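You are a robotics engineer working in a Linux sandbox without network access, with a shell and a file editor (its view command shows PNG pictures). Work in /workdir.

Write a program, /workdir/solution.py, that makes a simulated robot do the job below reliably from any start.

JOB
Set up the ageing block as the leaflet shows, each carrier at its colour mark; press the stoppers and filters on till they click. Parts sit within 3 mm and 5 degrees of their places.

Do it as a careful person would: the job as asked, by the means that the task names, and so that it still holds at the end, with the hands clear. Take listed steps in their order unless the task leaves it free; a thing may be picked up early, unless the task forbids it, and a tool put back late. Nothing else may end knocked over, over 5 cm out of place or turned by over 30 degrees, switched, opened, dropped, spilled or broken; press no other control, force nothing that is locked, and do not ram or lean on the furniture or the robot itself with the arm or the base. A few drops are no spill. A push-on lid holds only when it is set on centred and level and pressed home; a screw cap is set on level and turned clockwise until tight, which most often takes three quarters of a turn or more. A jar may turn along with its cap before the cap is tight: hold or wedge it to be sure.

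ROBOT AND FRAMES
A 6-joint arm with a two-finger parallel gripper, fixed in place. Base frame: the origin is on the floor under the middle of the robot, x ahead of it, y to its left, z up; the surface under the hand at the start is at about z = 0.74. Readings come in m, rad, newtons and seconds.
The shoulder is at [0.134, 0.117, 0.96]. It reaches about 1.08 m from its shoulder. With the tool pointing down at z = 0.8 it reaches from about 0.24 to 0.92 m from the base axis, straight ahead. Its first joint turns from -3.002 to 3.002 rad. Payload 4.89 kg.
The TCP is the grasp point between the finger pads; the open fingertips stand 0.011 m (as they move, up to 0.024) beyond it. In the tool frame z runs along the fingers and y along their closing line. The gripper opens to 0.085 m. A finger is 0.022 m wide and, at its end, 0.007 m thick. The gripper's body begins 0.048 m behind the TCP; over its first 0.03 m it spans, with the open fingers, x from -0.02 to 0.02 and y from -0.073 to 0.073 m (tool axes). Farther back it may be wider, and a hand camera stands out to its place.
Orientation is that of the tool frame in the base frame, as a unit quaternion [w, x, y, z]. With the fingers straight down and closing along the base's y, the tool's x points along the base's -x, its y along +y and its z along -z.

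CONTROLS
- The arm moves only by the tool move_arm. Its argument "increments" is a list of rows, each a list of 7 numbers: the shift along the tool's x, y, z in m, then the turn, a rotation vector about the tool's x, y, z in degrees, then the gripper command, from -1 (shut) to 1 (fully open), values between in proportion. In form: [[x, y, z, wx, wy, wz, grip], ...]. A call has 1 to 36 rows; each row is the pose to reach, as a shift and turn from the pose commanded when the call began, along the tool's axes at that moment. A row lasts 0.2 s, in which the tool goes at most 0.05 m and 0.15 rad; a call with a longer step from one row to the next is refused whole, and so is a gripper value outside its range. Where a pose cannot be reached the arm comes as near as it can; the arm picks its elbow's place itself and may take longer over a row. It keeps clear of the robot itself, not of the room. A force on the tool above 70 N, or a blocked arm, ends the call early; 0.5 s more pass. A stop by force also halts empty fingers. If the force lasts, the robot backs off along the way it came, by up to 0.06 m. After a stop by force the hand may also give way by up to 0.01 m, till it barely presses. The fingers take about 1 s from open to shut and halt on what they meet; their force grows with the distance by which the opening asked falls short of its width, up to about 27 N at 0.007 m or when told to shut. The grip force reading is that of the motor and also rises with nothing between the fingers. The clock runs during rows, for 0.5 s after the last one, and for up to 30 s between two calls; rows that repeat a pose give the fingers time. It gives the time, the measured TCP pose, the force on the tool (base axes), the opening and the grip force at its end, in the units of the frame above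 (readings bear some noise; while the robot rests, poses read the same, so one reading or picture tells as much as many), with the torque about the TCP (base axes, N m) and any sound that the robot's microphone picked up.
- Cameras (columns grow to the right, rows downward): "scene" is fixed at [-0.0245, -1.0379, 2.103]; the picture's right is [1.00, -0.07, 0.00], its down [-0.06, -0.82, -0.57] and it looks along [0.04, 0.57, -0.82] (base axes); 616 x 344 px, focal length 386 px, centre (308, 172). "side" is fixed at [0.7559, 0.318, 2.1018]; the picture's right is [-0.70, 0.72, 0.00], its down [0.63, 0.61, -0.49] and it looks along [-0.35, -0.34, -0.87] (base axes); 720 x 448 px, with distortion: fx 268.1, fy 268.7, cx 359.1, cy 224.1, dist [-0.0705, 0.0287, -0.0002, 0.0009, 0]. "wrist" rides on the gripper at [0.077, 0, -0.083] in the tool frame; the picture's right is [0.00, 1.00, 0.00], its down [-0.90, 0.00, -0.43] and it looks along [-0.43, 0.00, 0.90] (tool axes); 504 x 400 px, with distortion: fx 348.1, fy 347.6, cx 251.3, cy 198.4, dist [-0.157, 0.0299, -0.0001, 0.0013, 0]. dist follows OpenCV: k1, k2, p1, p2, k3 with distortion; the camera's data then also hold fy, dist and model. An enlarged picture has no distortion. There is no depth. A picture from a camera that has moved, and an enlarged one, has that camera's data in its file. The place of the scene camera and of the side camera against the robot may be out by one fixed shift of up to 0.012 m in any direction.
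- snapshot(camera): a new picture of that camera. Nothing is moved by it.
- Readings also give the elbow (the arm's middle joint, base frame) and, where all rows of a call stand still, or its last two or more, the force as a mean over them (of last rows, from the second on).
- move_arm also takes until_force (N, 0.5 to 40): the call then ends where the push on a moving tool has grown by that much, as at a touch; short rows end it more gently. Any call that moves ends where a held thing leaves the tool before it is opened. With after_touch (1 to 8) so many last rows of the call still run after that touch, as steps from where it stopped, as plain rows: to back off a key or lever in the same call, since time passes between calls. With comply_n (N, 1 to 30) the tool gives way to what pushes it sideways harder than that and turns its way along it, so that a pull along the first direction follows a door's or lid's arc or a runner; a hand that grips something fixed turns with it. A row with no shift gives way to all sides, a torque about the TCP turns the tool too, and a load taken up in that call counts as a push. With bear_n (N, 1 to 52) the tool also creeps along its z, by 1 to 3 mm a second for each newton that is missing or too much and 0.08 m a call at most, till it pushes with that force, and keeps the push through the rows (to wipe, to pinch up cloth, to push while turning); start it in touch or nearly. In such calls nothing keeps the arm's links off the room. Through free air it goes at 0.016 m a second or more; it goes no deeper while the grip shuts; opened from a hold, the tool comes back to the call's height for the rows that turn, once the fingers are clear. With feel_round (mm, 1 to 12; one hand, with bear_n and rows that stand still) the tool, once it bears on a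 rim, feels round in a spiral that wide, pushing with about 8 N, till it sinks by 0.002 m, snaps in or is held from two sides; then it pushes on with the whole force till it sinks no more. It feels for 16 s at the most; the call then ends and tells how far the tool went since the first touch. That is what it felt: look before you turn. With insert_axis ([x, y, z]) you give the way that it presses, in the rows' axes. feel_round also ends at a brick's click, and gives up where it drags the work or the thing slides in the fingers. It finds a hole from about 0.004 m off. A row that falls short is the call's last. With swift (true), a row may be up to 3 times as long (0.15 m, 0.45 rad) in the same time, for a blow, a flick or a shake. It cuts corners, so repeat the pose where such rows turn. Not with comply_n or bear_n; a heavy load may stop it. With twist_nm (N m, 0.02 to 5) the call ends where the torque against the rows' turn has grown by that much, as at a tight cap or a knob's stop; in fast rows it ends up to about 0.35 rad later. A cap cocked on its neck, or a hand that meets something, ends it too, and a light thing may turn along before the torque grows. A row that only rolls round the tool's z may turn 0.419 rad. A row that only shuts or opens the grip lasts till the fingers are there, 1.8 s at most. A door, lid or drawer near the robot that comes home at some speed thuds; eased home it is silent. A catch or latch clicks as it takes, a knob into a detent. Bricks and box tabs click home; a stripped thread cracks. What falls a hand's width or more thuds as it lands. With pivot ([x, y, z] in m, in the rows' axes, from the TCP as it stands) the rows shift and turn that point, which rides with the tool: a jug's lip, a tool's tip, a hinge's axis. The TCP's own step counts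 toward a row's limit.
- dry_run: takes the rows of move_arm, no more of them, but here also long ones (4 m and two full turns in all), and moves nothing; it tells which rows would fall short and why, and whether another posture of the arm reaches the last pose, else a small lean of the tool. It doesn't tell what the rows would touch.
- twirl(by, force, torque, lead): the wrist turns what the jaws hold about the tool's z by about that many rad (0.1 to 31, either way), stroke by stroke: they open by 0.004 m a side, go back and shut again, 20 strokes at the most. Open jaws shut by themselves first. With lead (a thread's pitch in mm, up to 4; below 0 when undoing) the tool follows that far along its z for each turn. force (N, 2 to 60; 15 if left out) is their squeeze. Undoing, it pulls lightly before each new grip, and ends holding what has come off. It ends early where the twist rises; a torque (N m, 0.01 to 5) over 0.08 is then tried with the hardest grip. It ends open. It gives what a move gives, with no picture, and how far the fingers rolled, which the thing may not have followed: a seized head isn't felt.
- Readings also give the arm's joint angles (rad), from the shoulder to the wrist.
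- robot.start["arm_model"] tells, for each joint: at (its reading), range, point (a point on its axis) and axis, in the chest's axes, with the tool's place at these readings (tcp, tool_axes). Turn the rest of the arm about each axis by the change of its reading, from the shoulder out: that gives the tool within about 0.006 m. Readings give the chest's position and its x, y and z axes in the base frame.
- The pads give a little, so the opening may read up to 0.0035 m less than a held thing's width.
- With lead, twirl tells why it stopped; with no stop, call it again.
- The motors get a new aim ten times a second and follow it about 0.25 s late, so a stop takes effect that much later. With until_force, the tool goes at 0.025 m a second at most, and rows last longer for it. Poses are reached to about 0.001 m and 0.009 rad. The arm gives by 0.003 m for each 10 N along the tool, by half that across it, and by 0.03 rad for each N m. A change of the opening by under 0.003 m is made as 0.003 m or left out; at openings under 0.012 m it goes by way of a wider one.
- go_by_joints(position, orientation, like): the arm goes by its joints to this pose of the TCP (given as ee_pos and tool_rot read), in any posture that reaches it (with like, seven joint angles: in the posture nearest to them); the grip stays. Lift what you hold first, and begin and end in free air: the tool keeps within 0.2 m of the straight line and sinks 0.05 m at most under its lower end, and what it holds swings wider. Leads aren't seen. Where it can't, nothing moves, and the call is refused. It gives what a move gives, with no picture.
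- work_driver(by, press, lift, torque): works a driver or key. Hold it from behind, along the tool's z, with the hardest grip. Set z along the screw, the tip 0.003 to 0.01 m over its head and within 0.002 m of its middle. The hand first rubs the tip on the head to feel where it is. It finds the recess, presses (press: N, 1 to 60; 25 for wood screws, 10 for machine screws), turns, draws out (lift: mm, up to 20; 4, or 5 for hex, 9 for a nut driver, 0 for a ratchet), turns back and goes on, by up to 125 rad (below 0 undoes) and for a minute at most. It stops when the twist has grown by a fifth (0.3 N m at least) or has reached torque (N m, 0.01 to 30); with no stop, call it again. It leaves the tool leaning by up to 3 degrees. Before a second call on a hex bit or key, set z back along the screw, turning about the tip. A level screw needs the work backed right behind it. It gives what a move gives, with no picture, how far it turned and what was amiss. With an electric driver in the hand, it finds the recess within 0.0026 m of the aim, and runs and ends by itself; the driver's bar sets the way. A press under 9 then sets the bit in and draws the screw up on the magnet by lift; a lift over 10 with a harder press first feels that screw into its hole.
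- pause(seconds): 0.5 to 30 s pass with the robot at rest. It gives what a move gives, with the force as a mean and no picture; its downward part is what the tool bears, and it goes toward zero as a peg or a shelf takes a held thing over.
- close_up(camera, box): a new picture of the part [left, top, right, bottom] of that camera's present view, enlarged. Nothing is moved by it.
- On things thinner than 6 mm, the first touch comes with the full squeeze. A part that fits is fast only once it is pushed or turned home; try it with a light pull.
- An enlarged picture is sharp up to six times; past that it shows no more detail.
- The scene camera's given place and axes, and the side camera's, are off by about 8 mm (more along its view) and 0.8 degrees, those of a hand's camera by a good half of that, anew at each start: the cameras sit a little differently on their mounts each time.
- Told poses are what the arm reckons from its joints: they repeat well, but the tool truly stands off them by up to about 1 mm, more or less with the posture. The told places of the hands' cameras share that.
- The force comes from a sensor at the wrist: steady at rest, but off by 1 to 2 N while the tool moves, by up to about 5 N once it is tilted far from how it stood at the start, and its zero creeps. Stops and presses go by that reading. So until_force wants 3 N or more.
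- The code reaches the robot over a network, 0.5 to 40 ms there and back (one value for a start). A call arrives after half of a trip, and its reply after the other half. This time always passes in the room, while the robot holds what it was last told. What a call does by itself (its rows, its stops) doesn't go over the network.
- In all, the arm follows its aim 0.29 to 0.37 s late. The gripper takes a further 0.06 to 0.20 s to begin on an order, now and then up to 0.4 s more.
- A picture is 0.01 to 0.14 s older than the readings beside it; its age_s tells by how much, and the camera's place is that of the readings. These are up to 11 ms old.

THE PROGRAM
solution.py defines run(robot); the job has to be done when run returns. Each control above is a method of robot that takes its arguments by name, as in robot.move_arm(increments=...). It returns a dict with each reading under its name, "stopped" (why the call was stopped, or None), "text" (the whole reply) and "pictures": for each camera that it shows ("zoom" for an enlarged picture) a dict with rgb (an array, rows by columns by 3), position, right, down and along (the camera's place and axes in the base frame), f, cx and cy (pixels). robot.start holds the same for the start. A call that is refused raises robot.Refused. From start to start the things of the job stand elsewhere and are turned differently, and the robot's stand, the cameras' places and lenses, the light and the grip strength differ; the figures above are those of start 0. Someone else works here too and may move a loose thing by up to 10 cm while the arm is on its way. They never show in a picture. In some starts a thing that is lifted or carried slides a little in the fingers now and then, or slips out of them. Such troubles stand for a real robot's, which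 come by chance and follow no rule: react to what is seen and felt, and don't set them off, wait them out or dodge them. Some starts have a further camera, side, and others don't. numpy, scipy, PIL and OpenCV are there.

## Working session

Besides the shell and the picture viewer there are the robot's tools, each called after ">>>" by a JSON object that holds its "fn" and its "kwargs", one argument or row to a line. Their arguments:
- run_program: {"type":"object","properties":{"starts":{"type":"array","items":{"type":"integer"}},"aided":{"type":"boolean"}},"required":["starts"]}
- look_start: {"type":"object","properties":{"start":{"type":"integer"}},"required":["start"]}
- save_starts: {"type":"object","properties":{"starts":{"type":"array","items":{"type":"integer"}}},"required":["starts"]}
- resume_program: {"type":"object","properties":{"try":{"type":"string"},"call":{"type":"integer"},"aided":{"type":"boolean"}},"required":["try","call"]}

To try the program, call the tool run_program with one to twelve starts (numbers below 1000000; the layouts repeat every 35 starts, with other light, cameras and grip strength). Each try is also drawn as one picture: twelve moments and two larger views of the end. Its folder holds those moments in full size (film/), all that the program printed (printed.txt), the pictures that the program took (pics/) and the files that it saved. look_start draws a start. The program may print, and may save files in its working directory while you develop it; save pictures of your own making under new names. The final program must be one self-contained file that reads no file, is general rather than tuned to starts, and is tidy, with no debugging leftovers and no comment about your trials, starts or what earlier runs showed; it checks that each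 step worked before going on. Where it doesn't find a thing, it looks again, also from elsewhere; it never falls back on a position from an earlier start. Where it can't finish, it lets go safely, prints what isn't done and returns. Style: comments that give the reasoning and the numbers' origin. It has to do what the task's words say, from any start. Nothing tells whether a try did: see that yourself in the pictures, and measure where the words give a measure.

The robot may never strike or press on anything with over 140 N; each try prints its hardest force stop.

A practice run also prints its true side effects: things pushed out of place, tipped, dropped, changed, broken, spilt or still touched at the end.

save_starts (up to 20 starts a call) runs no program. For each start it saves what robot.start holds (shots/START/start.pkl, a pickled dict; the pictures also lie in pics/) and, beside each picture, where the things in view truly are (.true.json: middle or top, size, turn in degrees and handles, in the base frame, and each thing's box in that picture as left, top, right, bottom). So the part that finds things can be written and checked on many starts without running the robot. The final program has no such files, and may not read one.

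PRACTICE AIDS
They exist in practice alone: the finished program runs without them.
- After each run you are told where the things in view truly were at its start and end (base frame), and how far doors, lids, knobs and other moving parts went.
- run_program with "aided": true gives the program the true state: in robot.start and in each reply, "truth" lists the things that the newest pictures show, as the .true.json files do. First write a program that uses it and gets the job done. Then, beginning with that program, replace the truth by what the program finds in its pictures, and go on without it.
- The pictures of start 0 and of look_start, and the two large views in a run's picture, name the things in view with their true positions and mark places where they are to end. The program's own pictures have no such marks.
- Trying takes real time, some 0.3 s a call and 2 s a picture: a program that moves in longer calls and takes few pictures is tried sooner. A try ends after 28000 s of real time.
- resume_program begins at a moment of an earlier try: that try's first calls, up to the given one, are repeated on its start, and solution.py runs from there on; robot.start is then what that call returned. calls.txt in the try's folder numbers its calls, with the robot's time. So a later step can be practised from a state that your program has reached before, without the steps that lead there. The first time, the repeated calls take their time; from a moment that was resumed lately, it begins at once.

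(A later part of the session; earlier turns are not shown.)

```bash
cd /workdir; cat src/l_job.py; grep -v "hues" runs/046_start2105/log.txt | head -150 | cut -c1-220
```

```text
# ---------------------------------------------------------------- the job

def candidates(world, kind, socket):
    """The loose parts that may go into this socket; a carrier has to have the hue of its mark."""
    parts = [part for part in world.loose() if part.kind is kind]
    # Hues are unit vectors: 0.7 allows 45 degrees, and the marks' hues lie at least 70 apart.
    return [part for part in parts if kind is not CARRIER or part.hue @ socket.hue > 0.7]


def in_the_way(world, kind, seat):
    """The loose parts that lie where a part has to pass on its way to the seat."""
    way = seat(np.outer(span(-kind.half, kind.half + kind.sink, 0.005), UP))
    way = way[way[:, 2] > BLOCK.top - 0.005]
    return [part for part in world.loose() if part.gaps(way).min() < kind.radius]


def lift_for(world, part):
    """How far a part has to be lifted to be free: further if it is in a hole of the block."""
    local = world.fixtures[BLOCK].inverse()(part.pose.at)
    in_hole = np.hypot(local[0] - BLOCK.holes[:, 0], local[1]).min() < 0.012
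    return max(0.05, in_hole * (part.kind.seat + part.kind.sink + HOVER - local[2]))


def plan_aside(world, part, away_from=None):
    """The cheapest way to take a part to a free place."""
    start, best = Options(world, part, part.pose, 0.05), Plan(np.inf)
    for halt in halts(world, part, 180, away_from):
        plan = plan_move(start, Options(world, part, halt, 0.05), False, best.cost)
        best = plan if plan.grip else best
    return best


def neighbours_in_the_way(world, part, seat):
    """The fewest loose parts near this one without which it could be seated."""
    near = [other for other in world.loose() if other is not part and norm(other.pose.at - part.pose.at) < 0.25]
    if not (near and plan_seating(world, part, seat, near).grip):
        return []
    for other in sorted(near, key=lambda other: -norm(other.pose.at - part.pose.at)):
        rest = [one for one in near if one is not other]
        if rest and plan_seating(world, part, seat, rest).grip:
            near = rest
    return near


def plan_step(world, part, seat):
    """Which part to move and how, to get this part toward its seat (with seat None: out of the way).

    One that can't be seated from where it is goes to a roomier place, or its neighbours do. Failing
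    that, the fingers open less; and since the clutter's outline is generous, at last the hand may
    brush it. It comes in by feel."""
    for brush, gape in ((0.0, GAPE), (0.0, GAPE / 2), (0.008, GAPE / 2), (0.016, GAPE / 2)):
        world.brush, world.gape = brush, gape
        plan = plan_seating(world, part, seat) if seat else Plan(np.inf)
        moved, plan = part, plan if plan.grip else plan_aside(world, part)
        for other in neighbours_in_the_way(world, part, seat) if seat and not plan.grip else ():
            if not plan.grip:
                moved, plan = other, plan_aside(world, other, part.pose.at)
        if plan.grip:
            break
    world.brush, world.gape = 0.0, GAPE
    if not plan.grip:
        raise Trouble(f"there is no way to get hold of the {part}")
    return moved, plan


def advance(arm, kind, socket):
    """One move toward filling a socket with a part of this kind; tells whether one now sits there."""
    world = arm.world
    seat = socket.seat(world.fixtures[BLOCK], kind)
    parts = candidates(world, kind, socket)
    if not parts:
        raise Trouble(f"no {kind.name} for it is to be seen")
    # What lies over the socket goes first; then the easiest part, which makes room for the others.
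    first = in_the_way(world, kind, seat) or parts
    part = min(first, key=lambda part: plan_seating(world, part, seat).cost) if len(first) > 1 else first[0]
    if not inspect(arm, part):
        look_round(arm)
        return False
    part, plan = plan_step(world, part, seat if part in parts else None)
    note("plan", part, plan.cost, plan.seating, plan.grip.seating_cost, angle(plan.pick.axis, -UP), angle(plan.drop.axis, -UP))
    take(arm, part, plan, lift_for(world, part))
    if not plan.seating:
        set_down(arm, plan.drop)
        if not inspect(arm, part):
            look_round(arm)
        return False
    seat_held(arm, socket)
    # What has clicked stays in any case: pulling at it would draw out what it sits on.
    if kind.clicks or sits(arm, part, socket):
        part.placed, socket.parts[kind] = True, part
    if kind.clicks and not sits(arm, part, socket):
        print(f"the {part} in {socket.name} has clicked, but isn't seen to sit squarely")
    return part.placed


def hand_up(arm):
    arm.line(Pose(*forward(arm.raised(arm.pose, CRUISE))[:2]), until_force=15)


def recover(arm):
    """After a step went wrong: sets down what is still held and brings the hand up."""
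    for _ in range(2):
        try:
            if holding(arm):
                put_aside(arm)
        except MISHAPS:
            hand_up(arm)
    if holding(arm):
        # With no way to a free place, it is lowered where it is till it touches.
        lower(arm, arm.pose.shifted((BENCH - arm.pose.at[2]) * UP), 0)
        release(arm)
    arm.held = None
    hand_up(arm)


def fill(arm, kind, socket):
    """Tries till a part of this kind sits in the socket; tells whether it does."""
    troubles = 0
    for _ in range(12):
        try:
            if kind in socket.parts or advance(arm, kind, socket):
                # Whatever goes onto a carrier may have turned it.
                if CARRIER in socket.parts and not true_up(arm, socket):
                    print(f"the carrier in {socket.name} may not face the front squarely")
                return True
        except MISHAPS as trouble:
            print(f"{kind.name} for {socket.name}: {trouble}")
            try:
                recover(arm)
                if troubles >= 4:
                    break
                # A lost part may lie anywhere; and at a second mishap the map itself may be at fault.
                if troubles or any(part.pose is None for part in arm.world.parts):
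                    look_round(arm, troubles)
            except MISHAPS as trouble:
                print(f"while starting afresh: {trouble}")
            troubles += 1
    return kind in socket.parts


def take_stock(arm, bores):
    """Finds the block, calibrates the camera on it, finds the parts and reads the marks."""
    world = arm.world
    world.move_block(find_block(arm))
    # Till the camera is calibrated, a first survey only serves to keep the arm off tall things.
    world.cloud = stereo_cloud(survey(arm, bearing(world.fixtures[BLOCK].at)))
    map_clutter(world)
    block, pictures = calibrate(arm, world.fixtures[BLOCK])
    world.move_block(block)
    pictures += look_round(arm)
    for bore in bores:
        # The marks are on the front of the block's base, in line with the bores.
        mark = grid(bore.x + span(-0.008, 0.008, 0.004), (-0.046, -0.043, -0.040), (-0.045,))
        bore.hue = hue(world, pictures, world.fixtures[BLOCK](mark))
        note("hues", np.array([part.hue @ bore.hue for part in world.loose() if part.kind is CARRIER]))


def work_through(arm, steps):
    """Takes the steps in their order; one that fails holds up only those that build on it."""
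    held_up = []
    for kind, socket in steps:
        if socket not in held_up and not fill(arm, kind, socket):
            held_up.append(socket)


def run(robot):
    arm = Arm(robot, World())
    home = arm.pose
    names = "bore 1", "bore 2", "bore 3", "the small hole"
    *bores, hole = [Socket(name, x) for name, x in zip(names, BLOCK.holes[:, 0])]
    # The leaflet's order.
    steps = [(THERMOMETER, hole)] + [(kind, bore) for kind in (TUBE, CARRIER, STOPPER, FILTER) for bore in bores]
    arm.world.parts = [Part(kind) for kind, _ in steps]
    # What is left after one round gets a second, since the bench is clearer by then.
    for _ in range(2):
        try:
            if bores[0].hue is None:
                take_stock(arm, bores)
            work_through(arm, steps)
            recover(arm)
            arm.travel(home)
        except MISHAPS as trouble:
            print(f"interrupted: {trouble}")
        steps = [(kind, socket) for kind, socket in steps if kind not in socket.parts]
        if not steps:
            print("All is set up.")
            return
    print("Not done: " + ", ".join(f"{kind.name} in {socket.name}" for kind, socket in steps))
67 calibration [ 1.193  4.881 -3.398 -6.196  1.018  1.825 -0.    -0.979 -0.263 -0.798  0.063  0.   ] [0.998 0.997 0.998 0.999 0.998 0.995 0.998 0.998 0.997 0.995] 
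100 candidate carrier 0.5921 [ 0.727 -0.243  0.825] 
123 inspect carrier 0.9091 [ 0.728 -0.243  0.824] 0.06018 0.0004194 
123 candidate carrier 0.6562 [ 0.737 -0.312  0.825] 
134 inspect carrier 0.8968 [ 0.737 -0.312  0.824] 0.03392 0.0008398 
134 candidate carrier 0.6163 [ 0.747 -0.381  0.825] 
143 inspect carrier 0.9264 [ 0.747 -0.382  0.824] 0.03957 0.0006596 
143 candidate filter 1.105 [ 0.831 -0.36   0.753] 
154 inspect filter 1.175 [ 0.832 -0.36   0.753] 0.2782 0.00078 
154 candidate filter 1.134 [ 0.848 -0.306  0.754] 
165 inspect filter 1.194 [ 0.849 -0.306  0.753] 0.2544 0.001844 
165 candidate filter 1.302 [ 0.576 -0.472  0.754] 
177 inspect filter 1.32 [ 0.576 -0.473  0.753] 179.5 0.0005862 
177 candidate stopper 1.261 [0.591 0.139 0.756] 
190 inspect stopper 1.013 [0.591 0.139 0.755] 0.3196 0.0008256 
190 candidate stopper 1.003 [0.713 0.206 0.764] 
201 inspect stopper 0.9817 [0.713 0.207 0.763] 0.1212 0.0009026 
201 candidate stopper 1.161 [0.607 0.25  0.756] 
211 inspect stopper 0.9571 [0.607 0.251 0.755] 0.433 0.001535 
211 candidate tube 0.9292 [0.841 0.155 0.797] 
225 inspect tube 1.038 [0.841 0.155 0.796] 0.1234 0.0003999 
225 candidate tube 0.9035 [0.804 0.024 0.795] 
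240 inspect tube 1.091 [0.804 0.024 0.796] 0.09201 0.001972 
240 doubtful tube 0.6561 [0.714 0.28  0.803] 
277 inspect tube 0.9427 [0.714 0.281 0.804] 0.0579 0.0009205 
277 doubtful thermometer 0.3975 [ 0.9   -0.384  0.751] 
301 inspect thermometer 0.5544 [ 0.901 -0.385  0.75 ] 79.35 0.004064 
309 inspect thermometer 0.5152 [ 0.901 -0.385  0.75 ] 79.98 0.001089 
309 plan thermometer 6.685 False 11 7.829 1.5 
323 hover thermometer [0.724] 0.001392 True [n001]
328 grip thermometer 0.0289 0.029 11 32.4 [-1.2 -0.2 -0.1] 
328 taken thermometer 0.8012 [ 0.424  0.44  -0.126] [ 1.065 -0.006  1.047] [-0.017  0.   ] [n002]
340 set down thermometer [0.423 0.416 1.744] stopped in row 5: the force on the tool changed by as much as was asked; the commanded pose now lies on the row's line, as far along as the tool got 
350 inspect thermometer 0.5466 [ 0.654 -0.264  0.758] 81.4 0.0008096 
357 inspect thermometer 0.5794 [ 0.654 -0.264  0.758] 81.22 0.000253 
357 plan thermometer 2.946 True 1.089 51.22 30 
368 hover thermometer [0.921] 0.0005159 True [n003]
373 grip thermometer 0.0284 0.029 1.089 32.6 [1.  0.1 0.8] 
373 taken thermometer 0.9494 [-0.491 -0.463 -0.665] [-1.808  0.046 -1.772] [0.001 0.   ] [n004]
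382 held thermometer 0.9702 [-0.749 -0.517 -0.037] [ 0.175 -0.504 -0.045] first 0.9702 other 0.9568 [n005]
382 target 0.9955 [-0.159 -0.19  -0.081] [-0.159 -0.19 ] [n006]
395 push 6 1.54 [-1.8 -0.1  0.3] 0.0284 False 
404 sits thermometer [0.92  0.874] [-1.159  2.956 -0.214] 2.764 [n007]
413 inspect tube 1.032 [0.804 0.024 0.796] 0.08433 0.0003993 
413 plan tube 0.004282 True 0 0.08433 9.469e-06 
422 hover tube [0.769] 0.0002411 True [n008]
427 grip tube 0.0316 0.032 0 32.6 [-0.8  0.1  0.6] 
427 taken tube 0.7641 [ 0.105 -0.354  0.001] [-0.044 -0.081  0.365] [0.002 0.   ] [n009]
434 held tube 0.8092 [0.184 0.036 0.234] [-0.094 -0.019 -0.001] first 0.8092 other 0.8096 [n010]
434 target 0.9932 [ 0.101 -0.234 -0.043] [ 0.101 -0.234] [n011]
447 push 6 0.2881 [-0.6  0.4  0.6] 0.0316 False 
457 sits tube [0.87  0.855] [ 0.217 -0.748  0.497] 0.2476 [n012]
465 inspect tube 1.053 [0.841 0.155 0.796] 0.04216 0.0003717 
465 plan tube 0.003286 True 0 0.04216 9.469e-06 
471 hover tube [0.781] 0.0001864 True [n013]
475 grip tube 0.0313 0.032 0 32.4 [-0.7  0.   0.3] 
475 taken tube 0.7248 [-0.511 -0.41  -0.007] [-0.537 -0.016  0.786] [0.005 0.   ] [n014]
482 held tube 0.847 [-0.038 -0.11  -0.067] [-0.111 -0.06  -0.006] first 0.847 other 0.8471 [n015]
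482 target 0.9798 [0.24  0.02  0.007] [0.24 0.02] [n016]
496 push 6 0.6653 [-0.1 -0.1  0.6] 0.0313 False 
506 sits tube [0.893 0.865] [ 0.074 -0.519  0.344] 0.2768 [n017]
514 inspect tube 0.972 [0.714 0.281 0.804] 0.1099 0.000367 
514 plan tube 0.02655 True 0 0.1099 9.469e-06 
520 hover tube [0.751] 0.0002506 True [n018]
525 grip tube 0.0313 0.032 0 32.7 [-0.2 -0.1  1.1] 
525 taken tube 0.6906 [ 0.006  0.469 -0.004] [ 0.544 -0.029 -1.481] [0.004 0.   ] [n019]
533 held tube 0.8045 [-0.075 -0.665 -0.07 ] [-0.164 -0.14  -0.019] first 0.8045 other 0.8047 [n020]
533 target 0.8824 [ 0.175 -0.171 -0.07 ] [ 0.175 -0.171] [n021]
547 push 6 0.3354 [-0.4 -0.1  0.3] 0.0313 False 
556 sits tube [0.879 0.833] [0.584 0.015 0.524] 0.2084 [n022]
564 inspect carrier 0.9342 [ 0.737 -0.313  0.824] 0.03203 0.0002832 
564 plan carrier 0.05945 True 0 0.03203 9.469e-06 
570 hover carrier [0.9] 0.0002942 True [n023]
575 grip carrier 0.0081 0.008 0 32.8 [-0.7  0.1  0.5] 
575 taken carrier 0.7488 [ 0.    -0.374  0.   ] [-0.157 -0.006  0.114] [0.002 0.   ] [n024]
582 held carrier 0.8746 [-0.401 -0.715  1.21 ] [0.258 0.056 0.784] first 0.8746 other 0.8749 [n025]
582 target 0.9921 [ 0.084 -0.125  0.003] [-0.196 -0.139] [n026]
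599 push 6 -1.267 [-0.7 -0.1  0.9] 0.0081 False 
610 sits carrier [0.806 0.758] [ 0.096 -0.513  0.082] 0.04401 [n027]
614 twist -0.06953 0.8642 [-0.793 -0.439  0.238] 62 23.68 [n028]
623 inspect carrier 0.9367 [ 0.747 -0.382  0.824] 0.04014 0.0003567 
623 plan carrier 0.05675 True 0 0.04014 9.469e-06 
630 hover carrier [0.866] 0.0004968 True [n029]
634 grip carrier 0.0081 0.008 0 32.1 [-0.7 -0.9  0.2] 
634 taken carrier 0.7015 [-0.303 -0.316 -0.007] [-0.365 -0.019  0.571] [0.001 0.   ] [n030]
642 held carrier 0.9309 [ 0.273 -0.334 -1.584] [-0.068  0.04  -0.283] first 0.9309 other 0.9205 [n031]
642 target 0.9472 [-0.108 -0.064 -0.003] [-0.378 -0.223] [n032]
658 push 6 2.288 [-0.8 -0.7  0.6] 0.0081 False 
669 sits carrier [0.727 0.663] [0.656 0.018 0.195] 0.03063 [n033]
672 twist -0.3895 0.8355 [-0.106 -0.085  0.218] 62 18.05 [n034]
681 inspect carrier 1.012 [ 0.727 -0.243  0.824] 0.09039 0.0004767 
681 plan carrier 0.03322 True 0 0.09039 9.469e-06 
687 hover carrier [0.921] 0.0002354 True [n035]
692 grip carrier 0.0081 0.008 0 32.4 [-0.9 -0.6  0.4] 
692 taken carrier 0.6639 [-0.364 -0.117 -0.005] [-0.319 -0.001  0.263] [0.002 0.   ] [n036]
698 held carrier 0.9426 [-0.116 -0.594 -0.297] [-0.052  0.122 -0.021] first 0.9426 other 0.923 [n037]
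698 target 0.8499 [-0.346  0.303 -0.011] [-0.575  0.244] [n038]
715 push 6 0.6857 [-1.1 -0.1  0.5] 0.0081 False 
724 sits carrier [0.794 0.806] [-0.482 -0.28   0.111] 0.01359 [n039]
728 twist -0.17 0.8764 [-1.664 -0.741  0.128] 62 32.45 [n040]
738 inspect stopper 1.011 [0.591 0.139 0.755] 0.2148 0.0003963 
738 plan stopper 0.127 True 0 0.2148 9.469e-06 
742 hover stopper [0.929] 0.0004093 True [n041]
747 grip stopper 0.0327 0.036 0 7.5 [-0.8 -0.3 -0.2] 
747 taken stopper 0.897 [-0.643 -0.262 -0.015] [-0.152  0.001 -0.015] [0.008 0.028] [n042]
753 held stopper 0.9642 [0.119 0.141 0.404] [-0.052  0.124  0.005] first 0.9642 other 0.9641 [n043]
753 target 0.9796 [0.065 0.319 0.   ] [ 0.161 -0.194] [n044]
762 held stopper 0.8852 [-0.182 -0.059 -0.534] [-0.03   0.061  0.002] first 0.8852 other 0.9169 [n045]
772 push 15 0.6611 [-1.  -0.7  1.4] 0.0343 False 
774 !! snap stopped in row 10: the force on the tool changed by as much as was asked; the commanded pose now lies on the row's line, as far along as the tool got [0.67  0.024 0.89 ] 0.0332 
774 push 22 -0.8381 [-0.5 -0.3  1.4] 0.0332 True 
786 sits stopper [0.864 0.918] [-0.518  0.852 -0.598] 0.2547 [n046]
788 twist 0.003909 0.8453 [-1.203  1.203  0.038] 62 16.32 [n047]
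798 inspect stopper 0.9728 [0.712 0.207 0.763] 0.5138 0.0003829 
798 plan stopper 0.09238 True 0 0.5138 9.469e-06 
804 hover stopper [0.921] 0.0003813 True [n048]
810 grip stopper 0.0335 0.036 0 10.8 [-0.8 -0.5 -0.1] 
810 taken stopper 0.9421 [-0.593  0.319 -0.015] [-0.089 -0.027  0.207] [0.006 0.001] [n049]
816 held stopper 0.969 [-0.037 -0.469  0.341] [-0.026 -0.352 -0.008] first 0.969 other 0.969 [n050]
816 target 0.9735 [ 0.173 -0.042  0.   ] [ 0.829 -0.024] [n051]
825 held stopper 0.9183 [0.16  0.043 0.202] [ 0.006  0.011 -0.   ] first 0.9183 other 0.9242 [n052]
834 push 15 -0.01456 [-0.9 -0.3  1.5] 0.0359 False 
837 !! snap None [ 0.669 -0.036  0.886] 0.0359 
837 push 22 -4.916 [-1.3  0.3 22. ] 0.0359 True 
851 sits stopper [0.859 0.947] [-0.07  -0.522 -0.497] 0.2295 [n053]
853 twist -0.5089 0.8153 [-0.37   0.29   0.311] 62 21.95 [n054]
862 inspect stopper 0.9613 [0.607 0.251 0.755] 0.2702 0.0002342 
862 plan stopper 0.08681 True 0 0.2702 9.469e-06 
869 hover stopper [0.951] 0.0003325 True [n055]
874 grip stopper 0.0335 0.036 0 11.1 [-0.2 -0.2  1.1] 
874 taken stopper 0.9637 [-0.66   0.58  -0.012] [-0.143  0.016 -0.2  ] [0.006 0.004] [n056]
881 held stopper 0.9628 [ 0.185 -1.123 -0.016] [-0.015  0.253  0.003] first 0.9628 other 0.9624 [n057]
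881 target 0.9576 [-0.034 -0.011  0.   ] [-0.516 -0.291] [n058]
890 held stopper 0.9423 [-0.025  0.071 -0.162] [-0.037  0.168  0.006] first 0.9423 other 0.9548 [n059]
900 push 15 0.2856 [-1.1 -0.9  0.6] 0.0359 False 
902 !! snap stopped in row 10: the force on the tool changed by as much as was asked; the commanded pose now lies on the row's line, as far along as the tool got [ 0.667 -0.096  0.888] 0.0359 
902 push 22 -2.617 [-0.9 -0.7 -1.9] 0.0359 True 
914 sits stopper [0.91  0.955] [-0.149 -0.04  -0.628] 0.2917 [n060]
916 twist -0.1122 0.8509 [-2.07   0.592  0.167] 62 27.55 [n061]
928 inspect filter 1.148 [ 0.849 -0.306  0.753] 0.3012 0.0006146 
928 plan filter 0.003352 True 0 0.3012 9.469e-06 
935 hover filter [0.95] 0.0003447 True [n062]
940 grip filter 0.0235 0.024 0 33 [-1.7 -0.6  0.7] 
940 taken filter 0.8476 [-0.448 -0.701 -0.004] [-0.133  0.008 -0.086] [0.004 0.   ] [n063]
947 held filter 0.8694 [0.085 0.613 0.395] [ 0.007  0.221 -0.001] first 0.8694 other 0.8698 [n064]
947 target 0.9839 [ 0.259 -0.059  0.   ] [-0.259  0.793] [n065]
959 !! snap stopped in row 10: the force on the tool changed by as much as was asked; the commanded pose now lies on the row's line, as far along as the tool got [0.671 0.024 0.925] 0.0235 
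959 push 15 0.03581 [-0.5 -0.2  1. ] 0.0235 True 
968 sits filter [0.95  0.943] [0.116 0.319 0.316] 0.09389 [n066]
971 twist 0.1403 0.8588 [-0.64  -0.158  0.078] 62 23.68 [n067]
```

```bash
cd /workdir; cat src/i_grips.py
```

```text
# ---------------------------------------------------------------- how to take a part

class Grip:
    """One way to hold a part: its pose in the tool frame (hold), the width between the pads,
    how far each stands off when open (gape), and how far the tool leans from the part's axis
    (None if it is held by its end faces)."""

    def __init__(self, hold, width, gape, cost=0.0, lean=None):
        self.hold, self.width, self.gape, self.cost = hold, width, gape, cost
        self.opened = width + 2 * gape
        # Leaning the camera's way, a part hides its own lower end and the place it is to go.
        self.seating_cost = np.inf if lean is None else cost + (lean / 40) ** 2 + max(lean - 15, 0) / 10


def side_grips(kind, handle, gape):
    """Grips across the part, the tool leaning to its axis by any angle."""
    low, high, radius = next(solid for solid in kind.solids if solid[0] < handle < solid[1])
    tip, line = tip_depth(2 * radius), span(low, high, 0.0005) - handle
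    short = high - low < 0.02
    for lean, x, back in grid(span(-150, 150, 7.5), (-0.008, -0.004, 0.0, 0.004, 0.008) if short else (0.0,),
                              (0.001, 0.0035, 0.006, 0.009, 0.013)):
        axis = np.array([np.sin(np.radians(lean)), 0, -np.cos(np.radians(lean))])
        anchor = np.array([x, 0, tip - back])
        # The pads touch along a line; the longer it is, the less the part can swing.
        touch = anchor + line[:, None] * axis
        depth = tip - touch[(np.abs(touch[:, 0]) < 0.010) & (touch[:, 2] < tip) & (touch[:, 2] > tip - 0.035), 2]
        length = 0.0005 * len(depth)
        if length > 0.006:
            cost = 4 * max(1 - length / (0.010 if short else 0.020), 0) + 100 * abs(x) + 10 * (kind.handles[0] - handle)
            # With the line at the pads' very ends, a thick part would be squeezed out and a thin one missed.
            cost += max(1 - depth.mean() / 0.005 if radius > 0.01 else 3 - depth.mean() / 0.001, 0)
            yield Grip(Pose(anchor - handle * axis, frame(axis, np.array([0, 1.0, 0]))), 2 * radius, gape, cost, lean)


def face_grips(kind, gape):
    """Grips on the end faces of a short part, or of the dial beside its stem."""
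    low, high = kind.solids[-1, :2] if kind is THERMOMETER else (-kind.half, kind.half)
    for sign, x, back in grid((-1, 1), (-0.005, 0, 0.005), [-0.004] if kind is THERMOMETER else [0.004, 0.008]):
        axis = np.array([0, sign, 0.0])
        at = np.array([x, 0, tip_depth(high - low) - back]) - (low + high) / 2 * axis
        yield Grip(Pose(at, frame(axis, np.array([1.0, 0, 0]))), high - low, gape, 1.5 + 200 * abs(x))


@functools.cache
def grips(kind, gape):
    """The grips in which only the pads meet the part."""
    ways = [grip for handle in kind.handles for grip in side_grips(kind, handle, gape)]
    if kind not in (TUBE, CARRIER):
        ways += face_grips(kind, gape)
    alone, fitting = World(), []
    for grip in ways:
        alone.parts = [Part(kind, grip.hold)]
        spheres = hand_spheres(grip.width)
        gap = alone.gaps(spheres[:, :3]) - spheres[:, 3]
        if gap[:FINGER_SPHERES].min() > -0.0005 and gap[FINGER_SPHERES:].min() > 0.006:
            fitting.append(grip)
    return fitting


SPINS = np.radians(np.arange(0, 360, 7.5))
# How high a held part waits over its hole; from there the camera sees the hole past it.
HOVER = 0.025


def crowding(fingers, rest):
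    """The cost of little room. Fingers are placed to about 1 mm; the rest is roughly modelled."""
    return np.where((fingers < 0.0012) | (rest < 0.005), np.inf,
                    3 * np.maximum(1 - fingers / 0.007, 0) ** 2 + 4 * np.maximum(1 - rest / 0.025, 0) ** 2)


class Options:
    """The tool's poses for a part at one pose, by grip and by spin about the part's axis.

    The hand must also fit when raised by rise. Costs start as lower bounds from the arm's reach
    and the bench alone; weigh() adds the other things for the grips that matter."""

    def __init__(self, world, part, pose, rise, skip=(), only=None):
        if part.kind is not CARRIER and abs(pose.axis[2]) < 0.99:
            # A round part may be taken as turned so that at spin 0 the fingers close level.
            pose = Pose(pose.at, frame(pose.axis, np.cross(UP, pose.axis)))
        self.world, self.skip, self.grips = world, (part, *skip), [only] if only else grips(part.kind, world.gape)
        backs = [grip.hold.inverse() for grip in self.grips]
        spun = pose.axes @ turn(np.outer(SPINS, UP))
        self.at = pose.at + np.einsum("sij,gj->gsi", spun, [back.at for back in backs])
        self.axes = spun @ np.array([back.axes for back in backs])[:, None]
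        tilt = angle(self.axes[..., 2], -UP)
        self.q, fits = inverse(self.at, self.axes)
        self.above, fits_above = inverse(self.at + rise * UP, self.axes)
        slack = np.min([np.minimum(q - JOINT_LOW, JOINT_HIGH - q) for q in (self.q, self.above)], (0, -1))
        self.ease = np.where(fits & fits_above & (tilt < 66), np.maximum(1 - slack / 0.2, 0)
                             + (tilt / 45) ** 2 + 0.1 * np.abs(self.q[..., 5]), np.inf)
        self.cost, self.weighed = self.ease.copy(), np.zeros(len(backs), bool)
        for g, grip in enumerate(self.grips):
            spheres = hand_spheres(grip.width)
            height = self.at[g, :, 2:] + self.axes[g, :, 2] @ spheres[:, :3].T - spheres[:, 3] - BENCH
            self.cost[g] += crowding(height[:, :FINGER_SPHERES].min(1), height[:, FINGER_SPHERES:].min(1))

    def weigh(self, g):
        spins = np.flatnonzero(np.isfinite(self.cost[g]))
        if len(spins) and not self.weighed[g]:
            q, above, grip = self.q[g, spins], self.above[g, spins], self.grips[g]
            way = np.vstack([q + share * (above - q) for share in (0, 0.4, 1)])
            fingers, rest = (room.reshape(3, -1) for room in self.world.room(way, grip.opened, self.skip))
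            # What is still near the raised fingers is tall, and the lightest touch would topple it.
            toppling = 4 * np.maximum(1 - fingers[-1] / 0.012, 0) ** 2
            fingers = np.minimum(fingers.min(0), self.world.room(q, grip.width, self.skip)[0])
            tips = self.at[g, spins, None] + fingertips(grip.opened) @ self.axes[g, spins].transpose(0, 2, 1)
            off = tips[:, :, None] - self.world.snags
            snagged = ((norm(off[..., :2]) < 0.012) & (off[..., 2] < 0.002)).sum((1, 2))
            self.cost[g, spins] = self.ease[g, spins] + crowding(fingers, rest.min(0)) + toppling + 2 * snagged
        self.weighed[g] = True

    def tool(self, g, spin):
        return Pose(self.at[g, spin], self.axes[g, spin])


class Plan:
    """Where the tool takes a part (pick), where it lets go (drop), and whether that is at the part's seat."""

    def __init__(self, cost, grip=None, pick=None, drop=None, seating=False):
        self.cost, self.grip, self.pick, self.drop, self.seating = cost, grip, pick, drop, seating


def keying(spins, keyed):
    """The cost of a part's ending turned by spins. A keyed one had best not, and may only by half a turn."""
    return np.where(np.abs(np.sin(spins)) > 0.01, np.inf, 1 - np.cos(spins)) if keyed else 0


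def plan_move(start, goal, seating, limit=np.inf, keyed=False):
    """The cheapest pair of options with one grip."""
    own = np.array([grip.seating_cost if seating else grip.cost for grip in start.grips])
    bound, best = own + start.cost.min(1) + goal.cost.min(1), Plan(limit)
    barred = keying(SPINS[:, None] - SPINS, keyed)
    for g in np.argsort(bound):
        if bound[g] >= best.cost:
            break
        start.weigh(g)
        if own[g] + start.cost[g].min() + goal.cost[g].min() < best.cost:
            goal.weigh(g)
            total = own[g] + start.cost[g][:, None] + goal.cost[g] + barred
            i, j = np.unravel_index(total.argmin(), total.shape)
            if total[i, j] < best.cost:
                best = Plan(total[i, j], start.grips[g], start.tool(g, i), goal.tool(g, j), seating)
    return best


def free_spots(world, part, away_from=None):
    """The roomiest level places among the fixtures, where there is sure to be bench."""
    corners = np.vstack([pose(grid(*fixture.boxes[1].T[:2], (0,))) for fixture, pose in world.fixtures.items()])[:, :2]
    hull = cv2.convexHull(corners.astype(np.float32))
    places = grid(*[span(low, high, 0.015) for low, high in zip(corners.min(0), corners.max(0))])
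    spots = np.array([(x, y, BENCH) for x, y in places if cv2.pointPolygonTest(hull, (x, y), True) > 0.025])
    spots[:, 2] = world.floor(spots)
    ring = min(part.kind.half + 0.005, 0.04) * level(np.radians(np.arange(0, 360, 30)))
    spots = spots[(world.floor(spots[:, None] + ring) == spots[:, 2:]).all(1)]
    over = spots + 0.03 * UP
    room = np.minimum(world.gaps(over, (part,), boards=False), world.clutter_gaps(over))
    merit = room - 0.3 * np.maximum(np.abs(norm(spots[:, :2] - SHOULDER[:2]) - 0.62) - 0.1, 0)
    if away_from is not None:
        merit -= np.maximum(0.3 - norm(spots - away_from), 0)
    chosen = []
    for k in np.argsort(-merit):
        if len(chosen) < 3 and all(norm(spots[k] - spot) > 0.06 for spot in chosen):
            chosen.append(spots[k])
    return chosen


def halts(world, part, most_tilt=100, away_from=None):
    """Free poses in which a part may be set down; a lying one with its top end about toward the robot."""
    spheres = part.kind.spheres()
    for spot in free_spots(world, part, away_from):
        for tilt, height in part.kind.rests:
            for off in () if tilt > most_tilt else (140, -140, 105, -105) if tilt % 180 else (0,):
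                pose = Pose(spot + height * UP, tilted(tilt, bearing(spot) + np.radians(off)))
                centres = pose(spheres[:, :3])
                room = np.minimum(world.gaps(centres, (part,), boards=False), world.clutter_gaps(centres))
                if (room - spheres[:, 3]).min() > 0.012 and world.floor(centres).max() <= spot[2]:
                    yield pose


def plan_seating(world, part, seat, skip=()):
    """Straight to the seat if that goes well enough; else to a free spot, to be taken anew."""
    start = Options(world, part, part.pose, 0.05, skip)
    # Some reach is kept in hand, since the part may sink 0.01 m between the pads.
    end = Options(world, part, seat, part.kind.sink + HOVER + 0.01)
    keyed = part.kind is CARRIER
    best = plan_move(start, end, True, keyed=keyed)
    # A halt on the way is worth about as much as a grip that leans by 60 degrees.
    detour = 3.5
    for halt in halts(world, part) if best.cost > detour + 2 else ():
        between = Options(world, part, halt, 0.05)
        first = plan_move(start, between, False, 2 * (best.cost - detour))
        if first.grip:
            then = plan_move(between, end, True, best.cost - detour - first.cost / 2, keyed)
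            if then.grip:
                first.cost = detour + first.cost / 2 + then.cost
                best = first
    return best
```

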